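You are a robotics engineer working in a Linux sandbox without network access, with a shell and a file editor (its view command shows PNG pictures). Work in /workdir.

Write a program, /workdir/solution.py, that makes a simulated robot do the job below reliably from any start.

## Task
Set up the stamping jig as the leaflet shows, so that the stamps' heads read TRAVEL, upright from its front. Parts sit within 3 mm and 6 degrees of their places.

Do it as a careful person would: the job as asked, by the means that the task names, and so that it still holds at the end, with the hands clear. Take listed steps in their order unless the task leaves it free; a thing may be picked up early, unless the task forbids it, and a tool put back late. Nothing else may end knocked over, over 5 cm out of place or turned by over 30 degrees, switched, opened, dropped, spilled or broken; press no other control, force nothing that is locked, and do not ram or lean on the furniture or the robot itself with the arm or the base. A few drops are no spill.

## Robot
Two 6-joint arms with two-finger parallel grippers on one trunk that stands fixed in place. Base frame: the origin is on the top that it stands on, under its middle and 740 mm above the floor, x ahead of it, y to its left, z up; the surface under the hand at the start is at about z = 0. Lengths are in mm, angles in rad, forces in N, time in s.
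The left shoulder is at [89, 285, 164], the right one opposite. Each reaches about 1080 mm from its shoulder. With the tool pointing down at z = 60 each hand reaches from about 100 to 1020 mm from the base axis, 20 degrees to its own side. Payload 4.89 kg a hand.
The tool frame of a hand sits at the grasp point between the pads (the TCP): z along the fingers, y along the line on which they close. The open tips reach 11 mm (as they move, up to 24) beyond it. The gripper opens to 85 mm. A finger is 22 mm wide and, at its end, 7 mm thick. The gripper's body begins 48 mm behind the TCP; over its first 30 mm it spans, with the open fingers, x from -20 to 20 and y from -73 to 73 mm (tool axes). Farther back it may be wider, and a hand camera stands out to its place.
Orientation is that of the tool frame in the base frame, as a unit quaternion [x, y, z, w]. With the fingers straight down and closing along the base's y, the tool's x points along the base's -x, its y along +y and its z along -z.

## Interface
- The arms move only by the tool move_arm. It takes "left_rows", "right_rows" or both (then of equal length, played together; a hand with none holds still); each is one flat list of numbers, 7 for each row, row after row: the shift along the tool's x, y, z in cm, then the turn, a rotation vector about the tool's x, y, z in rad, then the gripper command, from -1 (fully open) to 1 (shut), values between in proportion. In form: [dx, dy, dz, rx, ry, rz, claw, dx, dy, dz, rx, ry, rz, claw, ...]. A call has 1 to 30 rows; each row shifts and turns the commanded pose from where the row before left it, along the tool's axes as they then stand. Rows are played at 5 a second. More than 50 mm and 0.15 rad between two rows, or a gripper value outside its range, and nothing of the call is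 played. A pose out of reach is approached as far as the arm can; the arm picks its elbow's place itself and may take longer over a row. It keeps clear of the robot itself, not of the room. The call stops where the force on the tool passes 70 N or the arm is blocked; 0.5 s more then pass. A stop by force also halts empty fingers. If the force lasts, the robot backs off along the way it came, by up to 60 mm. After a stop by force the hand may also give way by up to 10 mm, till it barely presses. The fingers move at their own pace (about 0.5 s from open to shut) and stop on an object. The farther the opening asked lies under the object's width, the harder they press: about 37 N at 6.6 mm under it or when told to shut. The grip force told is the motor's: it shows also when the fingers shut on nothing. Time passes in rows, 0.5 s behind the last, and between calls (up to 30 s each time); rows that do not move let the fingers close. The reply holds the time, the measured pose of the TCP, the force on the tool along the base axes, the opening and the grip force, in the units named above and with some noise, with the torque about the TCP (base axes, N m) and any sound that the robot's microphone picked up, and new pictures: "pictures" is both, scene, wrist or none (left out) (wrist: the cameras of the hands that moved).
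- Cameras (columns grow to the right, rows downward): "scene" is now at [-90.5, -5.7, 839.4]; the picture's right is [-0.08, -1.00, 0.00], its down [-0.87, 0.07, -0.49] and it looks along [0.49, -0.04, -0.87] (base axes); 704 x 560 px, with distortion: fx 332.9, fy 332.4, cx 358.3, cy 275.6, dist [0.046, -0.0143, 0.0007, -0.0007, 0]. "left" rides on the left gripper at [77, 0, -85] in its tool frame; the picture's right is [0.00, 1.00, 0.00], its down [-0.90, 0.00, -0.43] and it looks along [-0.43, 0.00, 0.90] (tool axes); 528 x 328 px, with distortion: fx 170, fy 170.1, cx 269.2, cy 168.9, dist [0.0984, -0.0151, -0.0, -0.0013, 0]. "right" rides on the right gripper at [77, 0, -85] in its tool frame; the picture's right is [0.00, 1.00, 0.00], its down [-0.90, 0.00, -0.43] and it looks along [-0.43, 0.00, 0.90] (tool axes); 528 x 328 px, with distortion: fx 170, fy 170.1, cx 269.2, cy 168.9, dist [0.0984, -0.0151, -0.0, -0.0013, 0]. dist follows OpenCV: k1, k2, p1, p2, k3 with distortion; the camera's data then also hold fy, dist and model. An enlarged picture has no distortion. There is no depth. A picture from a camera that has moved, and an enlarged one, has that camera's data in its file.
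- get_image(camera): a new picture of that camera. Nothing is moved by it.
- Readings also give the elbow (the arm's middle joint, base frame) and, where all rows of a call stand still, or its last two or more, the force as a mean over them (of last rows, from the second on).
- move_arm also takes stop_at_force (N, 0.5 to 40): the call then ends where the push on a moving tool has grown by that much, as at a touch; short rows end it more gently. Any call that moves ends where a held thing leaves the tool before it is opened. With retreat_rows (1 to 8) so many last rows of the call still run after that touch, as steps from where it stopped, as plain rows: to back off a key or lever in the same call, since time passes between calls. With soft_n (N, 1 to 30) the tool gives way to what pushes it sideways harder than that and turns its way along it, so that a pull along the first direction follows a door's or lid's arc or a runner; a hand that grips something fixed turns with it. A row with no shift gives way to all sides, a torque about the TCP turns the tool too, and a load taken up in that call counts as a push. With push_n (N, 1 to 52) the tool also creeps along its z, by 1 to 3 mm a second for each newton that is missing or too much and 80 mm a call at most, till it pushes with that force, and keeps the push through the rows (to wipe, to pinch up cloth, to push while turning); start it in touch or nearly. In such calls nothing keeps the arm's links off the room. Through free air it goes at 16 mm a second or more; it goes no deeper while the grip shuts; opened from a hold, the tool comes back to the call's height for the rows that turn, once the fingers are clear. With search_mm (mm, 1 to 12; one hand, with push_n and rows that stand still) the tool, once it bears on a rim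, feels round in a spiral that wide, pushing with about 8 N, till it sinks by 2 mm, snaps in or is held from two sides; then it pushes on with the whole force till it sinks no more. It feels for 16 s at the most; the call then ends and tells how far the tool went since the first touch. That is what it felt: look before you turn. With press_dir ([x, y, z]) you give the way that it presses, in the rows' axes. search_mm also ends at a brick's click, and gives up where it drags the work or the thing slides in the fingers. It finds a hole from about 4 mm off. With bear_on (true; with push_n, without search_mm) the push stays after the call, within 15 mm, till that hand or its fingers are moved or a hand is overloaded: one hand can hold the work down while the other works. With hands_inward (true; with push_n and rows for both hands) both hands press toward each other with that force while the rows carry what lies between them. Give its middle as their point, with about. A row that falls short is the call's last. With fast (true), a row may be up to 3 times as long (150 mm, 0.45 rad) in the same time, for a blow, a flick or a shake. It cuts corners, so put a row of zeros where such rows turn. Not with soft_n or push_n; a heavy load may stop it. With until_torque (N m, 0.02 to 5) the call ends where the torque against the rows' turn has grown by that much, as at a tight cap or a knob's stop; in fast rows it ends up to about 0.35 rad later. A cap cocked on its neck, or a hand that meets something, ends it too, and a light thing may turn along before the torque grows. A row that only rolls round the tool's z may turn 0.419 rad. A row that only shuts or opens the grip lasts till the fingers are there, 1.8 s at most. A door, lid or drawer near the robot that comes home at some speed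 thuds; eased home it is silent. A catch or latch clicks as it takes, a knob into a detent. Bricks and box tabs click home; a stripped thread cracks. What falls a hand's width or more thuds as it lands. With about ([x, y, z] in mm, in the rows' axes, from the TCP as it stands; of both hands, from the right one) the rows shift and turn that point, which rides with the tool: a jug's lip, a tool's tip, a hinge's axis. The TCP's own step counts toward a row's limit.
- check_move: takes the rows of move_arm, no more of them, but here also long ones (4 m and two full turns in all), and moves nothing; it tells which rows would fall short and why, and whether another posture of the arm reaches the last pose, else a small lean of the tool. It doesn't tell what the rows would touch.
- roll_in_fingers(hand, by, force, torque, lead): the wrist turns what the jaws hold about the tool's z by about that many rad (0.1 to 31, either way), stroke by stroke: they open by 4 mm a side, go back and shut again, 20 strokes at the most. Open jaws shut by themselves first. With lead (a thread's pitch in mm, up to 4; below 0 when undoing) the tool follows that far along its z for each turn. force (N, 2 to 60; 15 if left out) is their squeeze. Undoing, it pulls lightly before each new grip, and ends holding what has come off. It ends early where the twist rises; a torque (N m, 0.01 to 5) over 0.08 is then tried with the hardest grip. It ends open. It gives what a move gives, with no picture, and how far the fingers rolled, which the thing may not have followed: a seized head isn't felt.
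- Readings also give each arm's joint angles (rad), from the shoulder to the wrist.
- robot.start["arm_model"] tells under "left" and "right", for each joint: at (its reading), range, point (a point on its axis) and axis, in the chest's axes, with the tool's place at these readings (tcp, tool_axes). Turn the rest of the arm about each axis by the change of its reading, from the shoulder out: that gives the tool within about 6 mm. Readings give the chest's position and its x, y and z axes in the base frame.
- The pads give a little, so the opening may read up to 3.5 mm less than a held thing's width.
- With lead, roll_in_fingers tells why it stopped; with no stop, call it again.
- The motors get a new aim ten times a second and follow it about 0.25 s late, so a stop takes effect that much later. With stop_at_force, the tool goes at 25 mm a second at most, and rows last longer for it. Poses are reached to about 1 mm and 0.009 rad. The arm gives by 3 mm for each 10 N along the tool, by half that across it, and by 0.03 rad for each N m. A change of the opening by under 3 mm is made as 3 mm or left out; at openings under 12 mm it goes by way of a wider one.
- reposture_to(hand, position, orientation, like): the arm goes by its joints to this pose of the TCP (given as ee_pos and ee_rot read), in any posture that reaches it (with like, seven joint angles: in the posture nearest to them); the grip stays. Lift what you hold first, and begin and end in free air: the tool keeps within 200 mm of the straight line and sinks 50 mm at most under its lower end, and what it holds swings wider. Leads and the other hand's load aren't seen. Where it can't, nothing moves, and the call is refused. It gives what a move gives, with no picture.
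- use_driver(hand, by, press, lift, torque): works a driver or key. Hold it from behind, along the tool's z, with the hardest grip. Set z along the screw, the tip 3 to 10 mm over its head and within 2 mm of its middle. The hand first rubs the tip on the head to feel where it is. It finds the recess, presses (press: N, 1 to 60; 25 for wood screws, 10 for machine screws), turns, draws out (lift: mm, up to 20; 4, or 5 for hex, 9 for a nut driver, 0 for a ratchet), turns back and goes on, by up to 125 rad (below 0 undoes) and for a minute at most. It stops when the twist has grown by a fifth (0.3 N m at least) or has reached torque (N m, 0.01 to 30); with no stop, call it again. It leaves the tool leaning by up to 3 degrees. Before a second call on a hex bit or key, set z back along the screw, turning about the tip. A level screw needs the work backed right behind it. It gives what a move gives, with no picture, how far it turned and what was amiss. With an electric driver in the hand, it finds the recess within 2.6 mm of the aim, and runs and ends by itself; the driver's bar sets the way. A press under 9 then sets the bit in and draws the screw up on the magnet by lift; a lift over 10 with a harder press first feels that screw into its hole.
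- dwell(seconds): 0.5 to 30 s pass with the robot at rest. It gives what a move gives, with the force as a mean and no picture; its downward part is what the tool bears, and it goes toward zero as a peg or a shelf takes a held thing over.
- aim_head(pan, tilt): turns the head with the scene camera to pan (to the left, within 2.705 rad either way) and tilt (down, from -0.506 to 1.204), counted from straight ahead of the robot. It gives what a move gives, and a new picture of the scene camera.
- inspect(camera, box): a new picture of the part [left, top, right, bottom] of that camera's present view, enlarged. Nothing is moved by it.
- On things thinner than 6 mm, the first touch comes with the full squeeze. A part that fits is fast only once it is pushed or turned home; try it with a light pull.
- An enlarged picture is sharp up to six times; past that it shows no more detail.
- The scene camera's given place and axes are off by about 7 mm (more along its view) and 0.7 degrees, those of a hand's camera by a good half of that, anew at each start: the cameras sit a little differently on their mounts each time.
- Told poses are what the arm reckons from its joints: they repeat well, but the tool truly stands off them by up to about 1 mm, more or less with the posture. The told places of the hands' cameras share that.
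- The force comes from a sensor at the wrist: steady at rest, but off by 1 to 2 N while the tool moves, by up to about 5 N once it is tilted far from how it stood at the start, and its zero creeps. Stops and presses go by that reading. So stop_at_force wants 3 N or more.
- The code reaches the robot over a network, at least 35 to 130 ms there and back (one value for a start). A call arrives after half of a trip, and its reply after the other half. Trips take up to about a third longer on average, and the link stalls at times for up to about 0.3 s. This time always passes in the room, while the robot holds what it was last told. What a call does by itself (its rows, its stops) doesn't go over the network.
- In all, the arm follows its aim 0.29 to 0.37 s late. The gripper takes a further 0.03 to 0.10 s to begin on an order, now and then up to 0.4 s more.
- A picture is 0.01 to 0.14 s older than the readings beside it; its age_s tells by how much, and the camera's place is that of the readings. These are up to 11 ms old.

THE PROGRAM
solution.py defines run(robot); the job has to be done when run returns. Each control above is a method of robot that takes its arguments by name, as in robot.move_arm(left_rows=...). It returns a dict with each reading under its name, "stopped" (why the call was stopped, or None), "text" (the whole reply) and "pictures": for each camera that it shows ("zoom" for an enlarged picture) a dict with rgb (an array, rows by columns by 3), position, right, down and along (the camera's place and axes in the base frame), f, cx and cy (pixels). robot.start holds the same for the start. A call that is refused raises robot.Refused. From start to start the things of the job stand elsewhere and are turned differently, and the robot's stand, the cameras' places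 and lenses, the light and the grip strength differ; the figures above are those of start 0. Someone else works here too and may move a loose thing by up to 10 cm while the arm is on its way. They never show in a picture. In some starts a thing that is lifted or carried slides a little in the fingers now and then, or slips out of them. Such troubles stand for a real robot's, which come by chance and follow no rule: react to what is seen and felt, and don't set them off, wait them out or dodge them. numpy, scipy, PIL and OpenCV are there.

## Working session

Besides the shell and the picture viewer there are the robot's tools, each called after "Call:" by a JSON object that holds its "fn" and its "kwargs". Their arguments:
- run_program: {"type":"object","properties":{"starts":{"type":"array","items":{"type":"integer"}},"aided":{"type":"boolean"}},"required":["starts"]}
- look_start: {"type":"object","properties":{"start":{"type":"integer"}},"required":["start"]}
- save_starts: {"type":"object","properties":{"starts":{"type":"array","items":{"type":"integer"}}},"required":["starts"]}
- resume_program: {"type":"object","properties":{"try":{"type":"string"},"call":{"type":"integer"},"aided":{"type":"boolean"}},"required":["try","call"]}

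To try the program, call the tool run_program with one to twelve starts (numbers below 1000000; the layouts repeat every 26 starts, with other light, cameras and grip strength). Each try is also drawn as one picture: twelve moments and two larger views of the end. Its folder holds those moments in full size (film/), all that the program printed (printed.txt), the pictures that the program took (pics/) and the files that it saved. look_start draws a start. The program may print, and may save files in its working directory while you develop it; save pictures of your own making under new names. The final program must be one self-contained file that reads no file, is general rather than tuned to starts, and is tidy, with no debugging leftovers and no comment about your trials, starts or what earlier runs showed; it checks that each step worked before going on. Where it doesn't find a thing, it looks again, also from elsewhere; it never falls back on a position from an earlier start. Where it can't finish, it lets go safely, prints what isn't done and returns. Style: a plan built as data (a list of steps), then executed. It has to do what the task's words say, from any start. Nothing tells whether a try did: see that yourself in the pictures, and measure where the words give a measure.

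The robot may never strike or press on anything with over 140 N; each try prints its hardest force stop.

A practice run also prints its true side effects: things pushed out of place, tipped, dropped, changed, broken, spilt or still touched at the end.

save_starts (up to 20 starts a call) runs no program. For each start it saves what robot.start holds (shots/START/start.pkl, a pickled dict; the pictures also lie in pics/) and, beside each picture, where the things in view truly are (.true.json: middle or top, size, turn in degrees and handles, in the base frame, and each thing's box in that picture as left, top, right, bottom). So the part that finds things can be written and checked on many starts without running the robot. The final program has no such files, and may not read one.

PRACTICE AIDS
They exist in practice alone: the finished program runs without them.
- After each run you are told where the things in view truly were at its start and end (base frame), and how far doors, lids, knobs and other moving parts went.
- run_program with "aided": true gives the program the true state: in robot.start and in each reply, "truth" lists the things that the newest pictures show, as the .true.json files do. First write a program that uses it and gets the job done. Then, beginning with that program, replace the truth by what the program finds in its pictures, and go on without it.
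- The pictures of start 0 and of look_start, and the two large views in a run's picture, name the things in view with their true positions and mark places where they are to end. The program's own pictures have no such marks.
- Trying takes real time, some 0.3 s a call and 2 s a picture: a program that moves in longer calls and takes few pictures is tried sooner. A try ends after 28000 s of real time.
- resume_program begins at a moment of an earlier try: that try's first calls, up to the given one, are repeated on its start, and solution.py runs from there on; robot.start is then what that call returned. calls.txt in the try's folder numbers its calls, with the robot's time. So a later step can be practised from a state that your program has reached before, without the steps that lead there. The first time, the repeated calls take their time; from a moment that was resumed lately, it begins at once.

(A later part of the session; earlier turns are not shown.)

```bash
cd /workdir && wc -l dev/*.py && cat build.sh && cat dev/p1_geometry.py dev/p2_things.py
```

```text
  1245 dev/core.py
    17 dev/dbg.py
    54 dev/lib0.py
   135 dev/p1_geometry.py
   162 dev/p2_things.py
   160 dev/p3_fit.py
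   142 dev/p4_find.py
   166 dev/p5_hand.py
   480 dev/p6_job.py
    64 dev/rec.py
    24 dev/v0.py
    34 dev/v1.py
    43 dev/v2.py
    29 dev/v3.py
  2755 total
#!/bin/bash
# build.sh [dev]: concatenates the parts; with dev also the recorder
cd /workdir; cat dev/p[1-9]_*.py > dev/core.py; cp dev/core.py solution.py
[ "$1" = dev ] && cat dev/rec.py >> solution.py
python3 -c "import solution"
"""Sets up the stamping jig: tag on the anvil, guide on the posts, stamps reading TRAVEL.

Every part is found with a hand camera and measured by fitting the edges of its known
shape. Lengths are in mm, angles in rad, poses are 4 x 4 matrices in the base frame.
"""
import math
from dataclasses import dataclass, replace

import cv2
import numpy as np
from scipy.optimize import least_squares
from scipy.spatial.transform import Rotation


# ---------------------------------------------------------------- poses

def pose(position=(0, 0, 0), turn=(0, 0, 0)):
    """The pose with this position and this rotation vector."""
    m = np.eye(4)
    m[:3, :3] = Rotation.from_rotvec(np.array(turn, float)).as_matrix()
    m[:3, 3] = position
    return m


def flat(x, y, z, yaw=0.0):
    return pose((x, y, z), (0, 0, yaw))


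def shifted(m, x=0.0, y=0.0, z=0.0):
    """The pose m, moved along the base axes."""
    return pose((x, y, z)) @ m


def inverse(m):
    return np.linalg.inv(m)


def carry(m, points):
    return np.asarray(points, float) @ m[:3, :3].T + m[:3, 3]


def difference(a, b):
    """Shift and rotation vector that lead from a to b, in the axes of a."""
    d = inverse(a) @ b
    return np.r_[d[:3, 3], Rotation.from_matrix(d[:3, :3]).as_rotvec()]


def heading(m):
    return math.atan2(m[1, 0], m[0, 0])


def lean(m):
    """The angle between the pose's z axis and the vertical."""
    return math.acos(np.clip(m[2, 2], -1, 1))


def wrap(angle):
    return (angle + math.pi) % (2 * math.pi) - math.pi


def unit(v):
    return v / np.maximum(np.linalg.norm(v, axis=-1, keepdims=True), 1e-9)


HALF_TURN = flat(0, 0, 0, math.pi)


# ---------------------------------------------------------------- shapes

class Shape:
    """Points on a thing's edges with their directions, and the boxes that can hide them."""

    def __init__(self):
        self.points = np.zeros((0, 3))
        self.tangents = np.zeros((0, 3))
        self.solids = []

    def add(self, points, tangents):
        self.points = np.vstack([self.points, points])
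        self.tangents = np.vstack([self.tangents, np.broadcast_to(tangents, points.shape)])
        return self

    def line(self, a, b, step):
        a, b = np.array(a, float), np.array(b, float)
        count = max(2, round(np.linalg.norm(b - a) / step))
        share = (np.arange(count) + 1) / (count + 1)
        return self.add(a + share[:, None] * (b - a), unit(b - a))

    def rectangle(self, length, width, z, x=0.0, steps=(4, 2)):
        for side in (-0.5, 0.5):
            self.line((x - length / 2, side * width, z), (x + length / 2, side * width, z), steps[0])
            self.line((x + side * length, -width / 2, z), (x + side * length, width / 2, z), steps[1])
        return self

    def circle(self, diameter, z, x, count=16):
        angles = np.arange(count) * 2 * math.pi / count
        c, s, zero = np.cos(angles), np.sin(angles), np.zeros(count)
        return self.add(np.c_[c, s, zero] * diameter / 2 + (x, 0, z), np.c_[-s, c, zero])

    def solid(self, length, width, bottom, top, x=0.0):
        self.solids.append(np.array([[x - length / 2, -width / 2, bottom], [x + length / 2, width / 2, top]]))
        return self

    def join(self, other, offset):
        self.solids += [solid + offset for solid in other.solids]
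        return self.add(other.points + offset, other.tangents)


def hidden(points, eye, solids):
    """Which points lie behind one of the boxes, seen from the eye."""
    ray = eye - points
    ray = np.where(np.abs(ray) < 1e-6, 1e-6, ray)
    result = np.zeros(len(points), bool)
    for low, high in solids:
        a, b = (low + 0.15 - points) / ray, (high - 0.15 - points) / ray
        enter, leave = np.minimum(a, b).max(1), np.maximum(a, b).min(1)
        result |= (enter < leave) & (leave > 0) & (enter < 1)
    return result


def tip_reach(opening):
    """How far the finger tips stand beyond the TCP at this opening."""
    return float(np.interp(opening, [0, 20, 40, 60, 85], [24.3, 23.9, 22.0, 18.6, 11.0]))


def gripper_solids(opening):
    """Boxes round the fingers and the gripper's body, in the tool frame."""
    inner, tip = opening / 2 - 0.6, tip_reach(opening)
    fingers = [((-13, inner, tip - 40), (13, inner + 10, tip + 2)),
               ((-15, inner + 5, tip - 42), (15, inner + 24, tip - 16)),
               ((-22, min(inner + 1, 12), -60), (22, 78, tip - 38))]
    solids = [np.array([(-40, -45, -140), (22, 45, -46)], float)]
    for box in np.array(fingers, float):
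        solids += [box, np.sort(box * (1, -1, 1), axis=0)]
    return solids


# ---------------------------------------------------------------- the things of the job
# Each thing's frame lies in the middle of its underside, x along its length. The word runs
# along the jig's x, the jig's front faces -y, and a stamp's letter stands upright along its y.

WORD = "TRAVEL"
BASE_TOP, ANVIL_TOP, PIN_TOP, COLLAR_TOP, POST_TOP = 15.0, 24.3, 30.0, 34.0, 62.0
POST_X, PIN_X, SLOT_PITCH = 81.0, 59.0, 17.0
TAG_SIZE, GUIDE_SIZE, STAMP_SIZE = (132.0, 20.0, 2.0), (190.0, 28.0, 20.0), (12.0, 12.0, 70.0)
JIG_SIZE, RACK_SIZE = (190.0, 68.0, BASE_TOP), (160.0, 110.0, 28.0)
LABEL_WIDTH, TAPER_LENGTH, FACE_WIDTH, SOCKET_FLOOR = 10.7, 10.0, 8.0, 4.0

LETTER_STROKES = {
    "A": [[(-2.9, -4), (-0.1, 3.6), (0.1, 3.6), (2.9, -4)], [(-1.8, -1.3), (1.8, -1.3)]],
    "E": [[(2.5, 3.1), (-2.1, 3.1), (-2.1, -3.1), (2.7, -3.1)], [(-2.1, 0), (2.2, 0)]],
    "F": [[(2.3, 3.1), (-1.9, 3.1), (-1.9, -4)], [(-1.9, -0.4), (2.2, -0.4)]],
    "K": [[(-2.5, 4), (-2.5, -4)], [(2.8, 4), (-2, -0.9)], [(-0.4, 0.3), (2.9, -4)]],
    "L": [[(-1.85, 4), (-1.85, -3.1), (2.4, -3.1)]],
    "R": [[(-2.45, -4), (-2.45, 3.1), (1.2, 3.1), (2.3, 2.5), (2.6, 1.4), (2.2, 0.3), (1, -0.3), (-2.45, -0.3)],
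          [(0.7, -0.3), (2.9, -4)]],
    "T": [[(-2.6, 3.1), (2.6, 3.1)], [(0, 3.1), (0, -4)]],
    "V": [[(-2.9, 4), (-0.1, -3.6), (0.1, -3.6), (2.9, 4)]],
}


def slot_x(index):
    return (index - (len(WORD) - 1) / 2) * SLOT_PITCH


def posts():
    shape = Shape()
    for x in (-POST_X, POST_X):
        shape.solid(18, 18, 0, COLLAR_TOP, x).solid(8, 8, 0, POST_TOP - 2, x)
    return shape


def jig_shape():
    length, width, _ = JIG_SIZE
    shape = posts().solid(length - 1, width - 1, 0, BASE_TOP).solid(132, 14, 0, ANVIL_TOP)
    shape.rectangle(length - 0.6, width - 0.9, BASE_TOP).rectangle(131.8, 13.8, ANVIL_TOP, steps=(3, 1.2))
    for x in (-POST_X, POST_X):
        shape.circle(18, COLLAR_TOP, x, 28).circle(4, POST_TOP, x, 8)
    return shape


def tag_shape():
    length, width, height = TAG_SIZE
    shape = Shape().solid(length, width, -0.5, height)
    shape.rectangle(length, width, height, steps=(3, 1.5)).rectangle(length, width, 0)
    return shape.circle(5.1, height, -PIN_X).circle(5.1, height, PIN_X)


def guide_shape():
    length, width, height = GUIDE_SIZE
    shape = Shape().solid(length, width, -0.5, height - 1.2)
    shape.rectangle(length - 0.3, width - 0.3, height).rectangle(length, width, 0, steps=(8, 4))
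    for index in range(len(WORD)):
        shape.rectangle(12.8, 12.8, height - 1.1, slot_x(index), steps=(3, 2.5))
    return shape.circle(8.8, height - 1.1, -POST_X, 20).circle(8.8, height - 1.1, POST_X, 20)


def label_shape():
    return Shape().rectangle(LABEL_WIDTH, LABEL_WIDTH, STAMP_SIZE[2], steps=(1, 1))


def stamp_shape():
    width, _, height = STAMP_SIZE
    shape = label_shape().solid(width, width, TAPER_LENGTH - 0.5, height).solid(FACE_WIDTH, FACE_WIDTH, -0.5, height)
    shape.rectangle(width, width, TAPER_LENGTH, steps=(1, 1)).rectangle(FACE_WIDTH, FACE_WIDTH, 0, steps=(1, 1))
    for corner in np.array([(1, 1, 0), (1, -1, 0), (-1, 1, 0), (-1, -1, 0)]) * (width / 2 - 0.12):
        shape.line(corner + (0, 0, TAPER_LENGTH), corner + (0, 0, height), 2.5)
    return shape


def ramp(value, low, high):
    return np.clip((value - low) / (high - low), 0, 1)


# How much a pixel looks like a material, from how much warmer (red over blue) and greener
# (green over red) it is than the mat.

def like_steel(warm, green):
    return ramp(green, -0.06, -0.14) * ramp(warm, 0.55, 0.35)


def like_brass(warm, green):
    return ramp(warm, 0.6, 1.5)


def like_blue(warm, green):
    return ramp(warm, -0.6, -1.0)


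def like_wood(warm, green):
    return ramp(warm, 0.3, 0.5)


LEVEL = (10, 10, 0.01, 1e-4, 1e-4, 0.1)
ANY_WAY = (10, 10, 10, 0.05, 0.1, 0.1)


@dataclass
class Kind:
    """What a thing looks like, and how it may lie."""
    name: str
    size: tuple
    shape: Shape
    colour: object = None
    rests: tuple = ((0.0, 0.0),)    # likely heights of its underside, each with a slope
    slack: tuple = LEVEL


TAG = Kind("brass tag", TAG_SIZE, tag_shape(), like_brass,
           ((19, 0), (10, 0), (0, 0), (ANVIL_TOP + 3, 0), (15, 0.1), (15, -0.1), (6, 0.1), (6, -0.1)), ANY_WAY)
GUIDE = Kind("stamp guide", GUIDE_SIZE, guide_shape(), like_blue,
             ((10, 0), (7, 0.08), (7, -0.08), (0, 0), (19, 0), (COLLAR_TOP, 0), (POST_TOP - 5, 0)), ANY_WAY)
STAMP = Kind("stamp", STAMP_SIZE, stamp_shape())
RACK = Kind("stamp rack", RACK_SIZE, Shape(), like_wood)
LABEL = label_shape()


@dataclass
class Part:
    """A thing that goes into the jig."""
    name: str
    kind: Kind
    seat: np.ndarray        # its pose in the jig's frame
    entry: float            # how far above its seat it first meets the jig
    tip_level: float        # where the finger tips go, above its underside
    grip_places: tuple      # where along its length it may be gripped, the best first
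    letter: str = ""


def parts_in_order():
    stamp_foot = ANVIL_TOP + TAG_SIZE[2]
    parts = [Part(TAG.name, TAG, flat(0, 0, ANVIL_TOP), PIN_TOP - ANVIL_TOP, -4.5, (0, 22, -22)),
             Part(GUIDE.name, GUIDE, flat(0, 0, COLLAR_TOP), POST_TOP - COLLAR_TOP, 5, (0, 25, -25, 45, -45))]
    # The pads are wider than a slot: gripping off-centre keeps them clear of the stamp set before.
    return parts + [Part(f"stamp {letter}", STAMP, flat(slot_x(index), 0, stamp_foot),
                         COLLAR_TOP + GUIDE_SIZE[2] - stamp_foot, 50, (4,), letter) for index, letter in enumerate(WORD)]


def jig_kind(fitted):
    """The jig as it looks with these parts in it. Once the guide is on, the guide stands for it."""
    guided = any(part.kind is GUIDE for part in fitted)
    shape = posts().join(GUIDE.shape, (0, 0, COLLAR_TOP)) if guided else jig_shape()
    for part in fitted:
        if part.kind is not GUIDE:
            length, width, height = part.kind.size
            x, _, z = part.seat[:3, 3]
            shape.solid(length + 2, width + 2, z - 1, z + height, x)
    if guided:
        return Kind("jig", (*GUIDE_SIZE[:2], COLLAR_TOP + GUIDE_SIZE[2]), shape, like_blue)
    return Kind("jig", JIG_SIZE, shape, like_steel)


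def box_corners(where, size, margin=0.0, span=(-0.5, 0.5)):
    """The corners of a thing's box, or of the part of it between two shares of its length."""
    length, width, height = size
    return carry(where, [(x, y, z) for x in (span[0] * length - margin, span[1] * length + margin)
                         for y in (-width / 2 - margin, width / 2 + margin) for z in (0, height)])
```

```bash
cd /workdir && cat dev/p3_fit.py dev/p4_find.py
```

```text
# ---------------------------------------------------------------- pictures

def camera_pose(picture):
    m = np.eye(4)
    m[:3] = np.column_stack([picture[key] for key in ("right", "down", "along", "position")])
    return m


def sample(image, pixels, border=cv2.BORDER_REPLICATE):
    """The image's values at an array (rows, columns, 2) of pixel places."""
    return cv2.remap(image, pixels.astype(np.float32), None, cv2.INTER_LINEAR, borderMode=border)


class View:
    """An enlarged picture of a hand camera, with the tool as it stood then."""

    def __init__(self, picture, hand):
        self.hand = hand
        self.told = camera_pose(picture)
        self.tool = self.told @ inverse(hand.mount)
        self.solids = gripper_solids(hand.opening)
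        self.focal = picture["f"]
        self.centre = np.array([picture["cx"], picture["cy"]])
        self.image = cv2.GaussianBlur(picture["rgb"].astype(np.float32), (0, 0), 0.7)

    @property
    def camera(self):
        return self.told @ self.hand.mount_error

    def project(self, points):
        local = carry(inverse(self.camera), points)
        return local[..., :2] / np.maximum(local[..., 2:], 1.0) * self.focal + self.centre

    def sees(self, points, margin=4):
        """Which points are inside the picture and not behind the gripper."""
        pixels = self.project(points)
        inside = ((pixels > margin) & (pixels < np.array(self.image.shape[1::-1]) - 1 - margin)).all(1)
        to_tool = inverse(self.tool)
        return inside & ~hidden(carry(to_tool, points), carry(to_tool, self.camera[:3, 3]), self.solids)

    def plane(self, frame, half_x, half_y, step):
        """The xy plane of a frame as a picture (x along the columns, y along the rows), and where it is seen."""
        x, y = np.meshgrid(np.arange(-half_x, half_x + step / 2, step), np.arange(-half_y, half_y + step / 2, step))
        points = carry(frame, np.stack([x, y, np.zeros_like(x)], -1))
        return sample(self.image, self.project(points)), self.sees(points.reshape(-1, 3), 1).reshape(x.shape)


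# ---------------------------------------------------------------- fitting a shape to pictures

class Edges:
    """How the picture changes across each edge point of a shape that one view shows."""

    STEP = 0.5

    def __init__(self, view, shape, where, reach, covers=()):
        eye = view.camera[:3, 3]
        world = carry(where, shape.points)
        seen = view.sees(world) & ~hidden(shape.points, carry(inverse(where), eye), shape.solids)
        for frame, solids in covers:
            seen &= ~hidden(carry(inverse(frame), world), carry(inverse(frame), eye), solids)
        self.view, self.points, self.index = view, shape.points[seen], np.flatnonzero(seen)
        if not seen.any():
            return
        world = world[seen]
        self.pixels = view.project(world)
        along = unit(view.project(world + 0.1 * shape.tangents[seen] @ where[:3, :3].T) - self.pixels)
        self.normals = along[:, ::-1] * (1, -1)
        self.scale = view.focal / carry(inverse(view.camera), world)[:, 2]
        span = math.ceil((reach * self.scale.max() + 4) / self.STEP)
        self.offsets = np.arange(-span, span + 1) * self.STEP
        across = self.pixels[:, None] + self.offsets[:, None] * self.normals[:, None]
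        colour = np.mean([sample(view.image, across + k * along[:, None]) for k in (-1.5, 0, 1.5)], axis=0)
        self.slope = np.linalg.norm(np.gradient(colour, self.STEP, axis=1), axis=2)
        contrast = self.slope / (np.linalg.norm(colour, axis=2) + 60)
        self.strength = contrast ** 2 / (contrast ** 2 + 0.04 ** 2)

    def motion(self, where):
        """Pixels that each point goes across its edge for a shift or turn of the thing, and of the camera."""
        to_camera = inverse(self.view.camera) @ where
        local = carry(to_camera, self.points)
        push = np.c_[self.normals, -(self.normals * local[:, :2]).sum(1) / local[:, 2]] * self.scale[:, None]
        own = push @ to_camera[:3, :3]
        return np.c_[own, np.cross(self.points, own)], -np.c_[push, np.cross(local, push)]

    def nearest(self, reach):
        """The offset in pixels of the likeliest edge near each point, and how clear that edge is."""
        window = np.maximum(reach * self.scale, 1.5)[:, None]
        slope = self.slope
        peak = (slope >= np.roll(slope, 1, 1)) & (slope > np.roll(slope, -1, 1)) & (np.abs(self.offsets) <= window)
        merit = peak * np.sqrt(slope) * self.strength * np.exp(-(self.offsets / window) ** 2)
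        rows, best = np.arange(len(slope)), merit[:, 1:-1].argmax(1) + 1
        before, top, after = slope[rows, best - 1], slope[rows, best], slope[rows, best + 1]
        fine = np.clip(0.5 * (before - after) / np.minimum(before - 2 * top + after, -1e-6), -1, 1)
        return self.offsets[best] + fine * self.STEP, peak[rows, best] * self.strength[rows, best]


def edges_in(views, shape, where, reach, covers):
    found = [Edges(view, shape, where, reach, covers) for view in views]
    return [edges for edges in found if len(edges.points)]


def search(views, shape, where, ranges, covers=()):
    """The pose on a grid round the given one at which the shape lies on the most edges.

    ranges maps an axis (0 to 2 shifts, 3 to 5 turns) to how far it is searched either way.
    """
    radius = np.linalg.norm(shape.points, axis=1).max()
    sizes = {axis: span * (radius if axis > 2 else 1) for axis, span in ranges.items()}
    spacing = max(0.6, (np.prod([2 * size for size in sizes.values()]) / 6000) ** (1 / len(sizes)))
    ticks = [np.linspace(-ranges[a], ranges[a], 2 * math.ceil(sizes[a] / spacing) + 1) if a in ranges else [0.0]
             for a in range(6)]
    grid = np.stack(np.meshgrid(*ticks), -1).reshape(-1, 6)
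    merit = np.zeros(len(grid))
    for edges in edges_in(views, shape, where, 0.75 * sum(sizes.values()), covers):
        blur = max(0.35 * spacing * edges.scale.mean() / Edges.STEP, 1.0)
        strength = cv2.GaussianBlur(edges.strength.astype(np.float32), (0, 1), blur)
        columns = np.rint((edges.motion(where)[0] @ grid.T - edges.offsets[0]) / Edges.STEP).astype(int)
        merit += np.take_along_axis(strength, np.clip(columns, 0, len(edges.offsets) - 1), 1).sum(0)
    best = grid[merit.argmax()]
    return where @ pose(best[:3], best[3:])


@dataclass
class Fit:
    pose: np.ndarray
    score: float
    count: int


def refine(views, shape, where, slack, covers=(), mount=False, reaches=(2.0, 1.5, 1.0, 0.8, 0.6, 0.6, 0.6)):
    """Fits a shape's pose to the edges in the views, and with mount also the camera's place on its hand.

    slack tells how far the pose may be off along and about its own axes. The score is the
    share of the visible edge points that lie on a clear edge.
    """
    hand, first = views[0].hand, where
    stiffness = 1 / np.r_[slack, [5.0] * 3 + [0.008] * 3 if mount else [1e-6] * 6] ** 2
    score, count = 0.0, 0
    for reach in reaches:
        found = edges_in(views, shape, where, reach, covers)
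        if not found:
            break
        rates = np.vstack([np.hstack(edges.motion(where)) for edges in found])
        offsets, clear = np.hstack([edges.nearest(reach) for edges in found])
        scale = np.hstack([edges.scale for edges in found])
        tolerance = np.maximum(0.35 * reach * scale, 0.6)
        strayed = np.r_[difference(first, where), difference(np.eye(4), hand.mount_error) * mount]
        step = np.zeros(12)
        for _ in range(4):
            weights = 0.25 * clear / (1 + ((offsets - rates @ step) / tolerance) ** 2)
            step = np.linalg.solve(rates.T * weights @ rates + np.diag(stiffness),
                                   rates.T @ (weights * offsets) - stiffness * strayed)
        where = where @ pose(step[:3], step[3:6])
        if mount:
            hand.mount_error = hand.mount_error @ pose(step[6:9], step[9:])
        on_edge = np.abs(offsets - rates @ step) < np.maximum(0.4 * scale, 1.0)
        score, count = float(np.mean(on_edge & (clear > 0.3))), len(offsets)
    return Fit(where, score, count)


def settle_on(views, kind, guess, covers=()):
    """The best fit of a thing that was sighted at about this pose, trying the ways it may lie."""
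    eye, best = views[0].camera[:3, 3], None
    top = carry(guess, (0, 0, kind.size[2]))
    for height, slope in kind.rests:
        spot = eye + (top - eye) * (height + kind.size[2] - eye[2]) / (top[2] - eye[2])
        start = flat(*spot[:2], height, heading(guess)) @ pose(turn=(0, slope, 0))
        start = search(views, kind.shape, start, {0: 12, 1: 8, 5: 0.07}, covers)
        fit = refine(views, kind.shape, start, kind.slack, covers, reaches=(3, 3, 2, 2, 1.5, 1, 0.8, 0.6, 0.6))
        if best is None or fit.score > best.score:
            best = fit
        if best.score > 0.85:
            break
    return best


def learn_mount(hand, stations, fits, kind):
    """Finds where the camera truly sits, from one thing seen at several stations. Returns the thing's fit."""
    corners = box_corners(np.eye(4), kind.size)
    seen = [carry(inverse(views[0].camera) @ fit.pose, corners) for views, fit in zip(stations, fits)]

    def unpack(x):
        return pose(x[:3], x[3:6]), flat(x[6], x[7], 0, x[8])

    def misfit(x):
        error, where = unpack(x)
        gaps = [carry(inverse(views[0].told @ error) @ where, corners) - points for views, points in zip(stations, seen)]
        return np.r_[np.ravel(gaps), x[:3] / 5, x[3:6] / 0.005]

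    start = np.r_[np.zeros(6), fits[0].pose[:2, 3], heading(fits[0].pose)]
    hand.mount_error, where = unpack(least_squares(misfit, start).x)
    return refine(sum(stations, []), kind.shape, where, LEVEL, mount=True)


# ---------------------------------------------------------------- finding things by colour

def tints(image, seen):
    """How much warmer and greener than the mat each pixel is."""
    red, green, blue = np.moveaxis(np.log(cv2.GaussianBlur(image, (0, 0), 0.7) + 8), 2, 0)
    warm, greenish = red - blue, green - red
    mat = seen & (greenish > 0.08) & (green - blue > -0.03)
    if mat.sum() < 200:
        return warm + 0.1, greenish - 0.26
    return warm - np.median(warm[mat]), greenish - np.median(greenish[mat])


def sight(view, kind, centre, radius):
    """Poses, the likeliest first, at which a patch of the thing's colour has its outline."""
    step, (length, width, height) = 1.5, kind.size
    level = kind.rests[0][0]
    radius = step * round(radius / step)
    image, seen = view.plane(flat(*centre, level + height), radius, radius, step)
    layers = np.dstack([kind.colour(*tints(image, seen)) * seen, seen]).astype(np.float32)
    middle, side = (len(image) - 1) / 2, len(image)

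    def average(turned, long, wide, dx=0.0, dy=0.0):
        size = 2 * round(long / step / 2) + 1, 2 * round(wide / step / 2) + 1
        total = cv2.blur(turned, size, borderType=cv2.BORDER_CONSTANT)
        total = np.roll(total, (-round(dy / step), -round(dx / step)), (0, 1))
        return (total[..., 0] + 0.02) / (total[..., 1] + 0.08), total[..., 1]

    found = []
    for degrees in range(0, 180, 3):
        turn = cv2.getRotationMatrix2D((middle, middle), degrees, 1)
        turned = cv2.warpAffine(layers, turn, (side, side))
        inside, share = average(turned, length, width - 2)
        flanks = [average(turned, length, 10, dy=sign * (width / 2 + 6))[0] for sign in (-1, 1)]
        ends = [average(turned, 12, width, dx=sign * (length / 2 + 7))[0] for sign in (-1, 1)]
        merit = (inside - 0.35 * sum(flanks) - 0.15 * sum(ends)) * ramp(share, 0.3, 0.9)
        for _ in range(3):
            _, best, _, pixel = cv2.minMaxLoc(merit)
            spot = centre + (cv2.invertAffineTransform(turn) @ (*pixel, 1) - middle) * step
            found.append((best, flat(*spot, level, math.radians(degrees))))
            cv2.circle(merit, pixel, round(length / 2 / step), 0, -1)
    kept = []
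    for merit, where in sorted(found, key=lambda item: -item[0]):
        if merit > 0.2 and all(np.linalg.norm(where[:2, 3] - other[:2, 3]) > 50 for _, other in kept):
            kept.append((merit, where))
    return kept[:3]


def redness(view, jig, side):
    """How red the middle of one long side of the jig is; None if the view doesn't show it."""
    face = jig @ pose((0, side * JIG_SIZE[1] / 2, BASE_TOP / 2), (math.pi / 2, 0, 0))
    if side * carry(inverse(jig), view.camera[:3, 3])[1] < JIG_SIZE[1] / 2 + 25:
        return None
    image, seen = view.plane(face, 40, 3, 1.0)
    if seen.mean() < 0.25:
        return None
    return float(np.percentile(np.log((image[seen][:, 0] + 8) / (image[seen][:, 1] + 8)), 70))


# ---------------------------------------------------------------- reading the stamps

def draw_label(letter, half, step):
    """A stamp's head as View.plane shows it: a dark letter on a pale label with a dark rim."""
    fine, count = 8, round(2 * half / step) + 1
    axis = (np.arange(count * fine) - (count * fine - 1) / 2) * step / fine
    ink = np.zeros((len(axis), len(axis)), np.uint8)
    strokes = [np.rint((np.array(stroke) - axis[0]) * fine / step).astype(np.int32) for stroke in LETTER_STROKES[letter]]
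    cv2.polylines(ink, strokes, False, 1, round(1.35 * fine / step))
    ink[np.abs(axis) > 3.7] = 0
    on_label = np.abs(axis) < LABEL_WIDTH / 2
    head = (np.outer(on_label, on_label) & (ink == 0)).astype(np.float32)
    return cv2.resize(cv2.GaussianBlur(head, (0, 0), 0.2 * fine / step), (count, count), interpolation=cv2.INTER_AREA)


LETTER_PATTERNS = {letter: draw_label(letter, 4.5, 0.25) for letter in LETTER_STROKES}
ANY_HEAD = np.mean([np.rot90(draw_label(letter, 6, 0.5), k) for letter in LETTER_STROKES for k in range(4)], axis=0)


def read_letter(view, stamp):
    """The letter on a stamp's head and the stamp's pose turned so that it is upright, or None."""
    results = []
    for quarter in range(4):
        turned = stamp @ flat(0, 0, 0, quarter * math.pi / 2)
        patch = view.plane(turned @ flat(0, 0, STAMP_SIZE[2]), 5, 5, 0.25)[0].mean(2)
        results += [(cv2.matchTemplate(patch, pattern, cv2.TM_CCOEFF_NORMED).max(), letter, turned)
                    for letter, pattern in LETTER_PATTERNS.items()]
    best, second = sorted(results, key=lambda item: -item[0])[:2]
    return best[1:] if best[0] > 0.72 and best[0] - second[0] > 0.03 else None


def read_stamps(view, holder, half_x, half_y):
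    """The letters and poses of the stamps that stand, about square to it, on the xy plane of a frame."""
    top = holder @ flat(0, 0, STAMP_SIZE[2])
    image = view.plane(top, half_x, half_y, 0.5)[0].min(2)
    match = cv2.matchTemplate(image, ANY_HEAD, cv2.TM_CCOEFF_NORMED)
    stamps = {}
    for _ in range(20):
        _, best, _, pixel = cv2.minMaxLoc(match)
        if best < 0.3:
            break
        cv2.circle(match, pixel, 14, 0, -1)
        start = holder @ flat(*(np.array(pixel) * 0.5 + 6 - (half_x, half_y)), 0)
        fit = refine([view], LABEL, start, (2, 2, 0.01, 1e-4, 1e-4, 0.2), reaches=(1.2, 1, 0.8, 0.6, 0.6))
        reading = read_letter(view, fit.pose) if fit.score > 0.6 else None
        if reading:
            stamps.setdefault(*reading)
    return stamps
```

```bash
cd /workdir && cat dev/p5_hand.py dev/rec.py dev/dbg.py
```

```text
# ---------------------------------------------------------------- hands

class Trouble(Exception):
    """A step did not go as planned."""


DOWN = pose(turn=(0, math.pi, 0))
FULL_OPENING = 85.0
WRIST_RANGE = 2.9
AIM_GRID = np.array([1.0] * 3 + [math.radians(0.5)] * 3)    # the steps in which the arm follows its aim


def downward(x, y, z, facing):
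    """The tool pointing down, its camera behind it and looking towards the heading `facing`."""
    return flat(x, y, z, facing) @ DOWN


def gap(a, b):
    """Shift and rotation vector that lead from a to b, in the base axes."""
    return np.r_[b[:3, 3] - a[:3, 3], Rotation.from_matrix(b[:3, :3] @ a[:3, :3].T).as_rotvec()]


def nudged(m, change):
    """The pose m, shifted and turned where it stands, in the base axes."""
    result = pose(m[:3, 3] + change[:3], change[3:])
    result[:3, :3] = result[:3, :3] @ m[:3, :3]
    return result


def facing_and_tilt(tool):
    turn = Rotation.from_matrix((tool @ DOWN)[:3, :3])
    _, _, z, w = turn.as_quat()
    facing = wrap(2 * math.atan2(z, w))
    return facing, (Rotation.from_rotvec((0, 0, -facing)) * turn).as_rotvec()


class Hand:
    """One arm with its gripper and its camera."""

    def __init__(self, robot, side):
        self.robot, self.side = robot, side
        self.outward = 1 if side == "left" else -1
        model = robot.start["arm_model"][side]
        self.foot = np.array(model["point"][0][:2])
        self.sidestep = abs(np.subtract(model["tcp"], model["point"][0]) @ model["axis"][1])
        self.claw = -1.0
        self.read(robot.start)
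        self.aim = self.tool
        self.lens = robot.start["pictures"][side]
        self.mount = inverse(self.tool) @ camera_pose(self.lens)
        self.mount_error = np.eye(4)
        self.calibrated = False

    def read(self, reply):
        self.tool = pose(reply[self.side + "_ee_pos"], Rotation.from_quat(reply[self.side + "_ee_rot"]).as_rotvec())
        self.opening = reply[self.side + "_grip_width"]
        self.force = np.array(reply[self.side + "_contact_force"])
        return reply

    def distance(self, position):
        return float(np.linalg.norm(np.asarray(position)[:2] - self.foot))

    def bearing(self, position):
        """The heading of the arm when its tool points down at this position."""
        dx, dy = np.asarray(position)[:2] - self.foot
        return math.atan2(dy, dx) + self.outward * math.asin(min(1.0, self.sidestep / math.hypot(dx, dy)))

    def wrist(self, tool):
        return wrap(facing_and_tilt(tool)[0] - self.bearing(tool[:3, 3]))

    def leg(self, start, end, step, turn):
        """Poses along a straight line, turning the way that keeps the wrist inside its range."""
        wrists = self.wrist(start), self.wrist(end)
        tilts = facing_and_tilt(start)[1], facing_and_tilt(end)[1]

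        def between(share):
            position = start[:3, 3] + share * (end[:3, 3] - start[:3, 3])
            facing = self.bearing(position) + wrists[0] + share * (wrists[1] - wrists[0])
            return flat(*position, facing) @ pose(turn=tilts[0] + share * (tilts[1] - tilts[0])) @ DOWN

        trial = [between(k / 8) for k in range(9)]
        steps = np.array([difference(a, b) for a, b in zip(trial, trial[1:])])
        count = math.ceil(8 * max(np.linalg.norm(steps[:, :3], axis=1).max() / step,
                                  np.linalg.norm(steps[:, 3:], axis=1).max() / turn, 0.01))
        return [between((k + 1) / count) for k in range(count)]

    def rows(self, goals, step, turn):
        poses = [self.aim]
        for goal in goals:
            poses += self.leg(poses[-1], goal, step, turn)
        return [[*(difference(a, b) * (0.1, 0.1, 0.1, 1, 1, 1)), self.claw] for a, b in zip(poses, poses[1:])]

    def as_argument(self, rows):
        return {self.side + "_rows": [float(value) for row in rows for value in row]}

    def play(self, rows, **options):
        """Plays the rows and returns why they were stopped, if they were."""
        for first in range(0, len(rows), 30):
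            batch = rows[first:first + 30]
            reply = self.read(self.robot.move_arm(**self.as_argument(batch), **options))
            if reply["stopped"]:
                self.aim = self.tool
                return reply["stopped"]
            for row in batch:
                self.aim = self.aim @ pose(np.multiply(row[:3], 10), row[3:6])
        return None

    def can_reach(self, *goals):
        if any(abs(self.wrist(goal)) > WRIST_RANGE or self.distance(goal[:3, 3]) < self.sidestep for goal in goals):
            return False
        rows = self.rows(goals, 300, 0.9)
        return len(rows) <= 30 and "short" not in self.robot.check_move(**self.as_argument(rows))["text"]

    def move(self, *goals, step=40):
        """Goes through the goals in free air."""
        stopped = self.play(self.rows(goals, step, 0.135))
        self.aim = nudged(self.tool, np.clip(gap(self.tool, self.aim), -0.8 * AIM_GRID, 0.8 * AIM_GRID))
        if stopped or np.linalg.norm(self.tool[:3, 3] - goals[-1][:3, 3]) > 8:
            raise Trouble(f"the {self.side} hand did not get where it was sent ({stopped or 'out of reach'})")

    def line_up(self, goal, point=(0, 0, 0)):
        """Brings a point that rides with the tool as exactly to its place as the arm's steps allow."""
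        self.move(goal, step=20)
        for _ in range(4):
            self.rest()
            error = gap(self.tool, goal)
            error[:3] = carry(goal, point) - carry(self.tool, point)
            error[2] = 0
            steps = np.where(np.abs(error) > 0.62 * AIM_GRID, np.round(error / AIM_GRID), 0)
            if not steps.any():
                return
            if steps[3:].any():
                steps[:3] = 0
            self.move(nudged(self.aim, steps * AIM_GRID))
        self.rest()

    def sink(self, depth, step, force, along=(0, 0, -1)):
        """Goes down by the depth, or until it touches. Tells whether it touched."""
        goal = shifted(self.aim, *(depth * np.array(along)))
        return depth > 0.2 and bool(self.play(self.rows([goal], step, 0.1), stop_at_force=force))

    def rest(self):
        self.read(self.robot.dwell(seconds=0.5))

    def set_opening(self, width):
        self.claw = float(np.clip(1 - 2 * width / FULL_OPENING, -1, 1))
        self.play([[0, 0, 0, 0, 0, 0, self.claw]] * 2)

    def look(self, points, margin=3):
        """An enlarged picture of the points from where the hand stands, or None if they are out of view."""
        local = carry(inverse(self.tool @ self.mount @ self.mount_error), points)
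        local = local[local[:, 2] > 10]
        if not len(local):
            return None
        lens = self.lens
        matrix = np.array([[lens["f"], 0, lens["cx"]], [0, lens.get("fy", lens["f"]), lens["cy"]], [0, 0, 1]])
        rays = np.c_[np.clip(local[:, :2] / local[:, 2:], -1.5, 1.5), np.ones(len(local))]
        pixels = cv2.projectPoints(rays, np.zeros(3), np.zeros(3), matrix, np.array(lens.get("dist", [0.0] * 5)))[0][:, 0]
        size = np.array(lens["rgb"].shape[1::-1])
        low, high = np.clip(pixels.min(0) - margin, 0, size), np.clip(pixels.max(0) + margin, 0, size)
        if (high - low).min() < 5:
            return None
        reply = self.robot.inspect(camera=self.side, box=[int(round(value)) for value in (*low, *high)])
        return View(reply["pictures"]["zoom"], self)


import pickle as _pk, functools as _ft, traceback as _tb
LOG=[];STACK=[];NOW=[0];TRACE=[]
def _fm(m):
    r=Rotation.from_matrix(m[:3,:3]);e=r.as_euler('ZYX',degrees=True)
    return '[%.1f %.1f %.1f | %.1f %.1f %.1f]'%(*m[:3,3],*e)
def _f(v):
    if isinstance(v,np.ndarray) and v.shape==(4,4): return _fm(v)
    if isinstance(v,Fit): return 'Fit%s s=%.2f n=%d'%(_fm(v.pose),v.score,v.count)
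    if isinstance(v,(Part,Kind)): return v.name
    if isinstance(v,View): return 'v%d'%v.n
    if isinstance(v,(list,tuple)): return '('+', '.join(_f(x) for x in v)+')'
    if isinstance(v,dict): return '{'+', '.join(k+':'+_f(x) for k,x in v.items())+'}'
    if isinstance(v,(float,np.floating)): return '%.2f'%v
    if isinstance(v,(Job,Hand,Shape)): return ''
    return str(v)
def say(*a): TRACE.append('%6.1f '%NOW[0]+'  '*len(STACK)+' '.join(str(x) for x in a))
_vi=View.__init__
def _init(self,picture,hand):
    _vi(self,picture,hand)
    self.n=len(LOG)
    LOG.append(dict(label='/'.join(STACK),picture=picture,tool=hand.tool.copy(),opening=hand.opening,side=hand.side,mount=hand.mount,mount_error=hand.mount_error.copy()))
View.__init__=_init
_rd=Hand.read
def _read(self,reply):
    NOW[0]=reply['time_s']
    if reply.get('stopped'): say('STOPPED',reply['stopped'],reply[self.side+'_ee_pos'],reply[self.side+'_contact_force'],reply[self.side+'_grip_width'])
    for l in reply.get('text','').split('\n'):
        if 'sound' in l or 'heard' in l: say('SOUND',l)
    return _rd(self,reply)
Hand.read=_read
def _wrap(fn,name,pre=False,post=None,quiet=()):
    @_ft.wraps(fn)
    def w(*a,**k):
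        q=STACK and STACK[-1] in quiet
        if pre: say('>',name,_f(a[1:]))
        STACK.append(name)
        try: r=fn(*a,**k)
        except Exception as e:
            STACK.pop()
            if pre: say('!',name,e)
            raise
        STACK.pop()
        if not q and (r is not None or post or not pre): say(name,'' if pre else _f([x for x in a if isinstance(x,(View,list,Kind,float,int)) and not (isinstance(x,list) and (not x or isinstance(x[0],tuple)))]),'->',_f(r),post(a) if post else '')
        return r
    return w
for _n in ('study_jig','locate','find_stamp','pick','put','measure_jig','find_jig_again','is_seated','install','back_off','check_word','choose_grasp','let_go','stand_up','find_lying','change_hands','give_up','pick_lying'):
    if hasattr(Job,_n): setattr(Job,_n,_wrap(getattr(Job,_n),_n,True))
Job.measure_grip=_wrap(Job.measure_grip,'measure_grip',False,lambda a:_f(DOWN@a[0].grip))
Hand.sink=_wrap(Hand.sink,'sink',False,lambda a:_f(a[0].tool@DOWN)+' F='+str(a[0].force))
Hand.line_up=_wrap(Hand.line_up,'line_up',False,lambda a:str((gap(a[0].tool,a[1])*[1,1,1,1e3,1e3,1e3]).round(1)))
Hand.set_opening=_wrap(Hand.set_opening,'set_opening',False,lambda a:str(a[0].opening))
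refine=_wrap(refine,'refine',quiet=('settle_on','read_stamps'))
settle_on=_wrap(settle_on,'settle_on');sight=_wrap(sight,'sight');read_stamps=_wrap(read_stamps,'read_stamps');redness=_wrap(redness,'redness')
learn_mount=_wrap(learn_mount,'learn_mount',False,lambda a:str(difference(np.eye(4),a[0].mount_error).round(4)))
_run=run
def run(robot):
    try: _run(robot)
    except Exception: print(_tb.format_exc())
    finally:
        open('trace.txt','w').write('\n'.join(TRACE)+'\n')
        for d in LOG: d['picture']=dict(d['picture'],rgb=cv2.imencode('.jpg',d['picture']['rgb'],[1,97,cv2.IMWRITE_JPEG_SAMPLING_FACTOR,cv2.IMWRITE_JPEG_SAMPLING_FACTOR_444])[1])
        _pk.dump(LOG,open('views.pkl','wb'))
import cv2,numpy as np,math,pickle
class FakeHand:
    def __init__(s): s.mount_error=np.eye(4);s.tool=np.eye(4);s.opening=85
def overlay(S,view,shape,where,covers=(),k=2):
    im=cv2.resize(np.clip(view.image,0,255).astype('u1'),None,fx=k,fy=k,interpolation=cv2.INTER_CUBIC)
    e=S.Edges(view,shape,where,1,covers)
    if len(e.points):
        off,cl=e.nearest(0.6)
        for p,o,c,s in zip(e.pixels,off,cl,e.scale):
            good=abs(o)<max(0.4*s,1) and c>0.3
            cv2.circle(im,(int((p[0]+.5)*k*16-8),int((p[1]+.5)*k*16-8)),20,(0,255,0) if good else (255,0,0),-1,cv2.LINE_AA,4)
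    return im
def save(ims,f='/tmp/a.png',cols=2):
    h=max(i.shape[0] for i in ims);w=max(i.shape[1] for i in ims)
    W=np.zeros((h*((len(ims)+cols-1)//cols),w*cols,3),'u1')
    for j,i in enumerate(ims): W[j//cols*h:j//cols*h+i.shape[0],j%cols*w:j%cols*w+i.shape[1]]=i
    cv2.imwrite(f,W[...,::-1])
```

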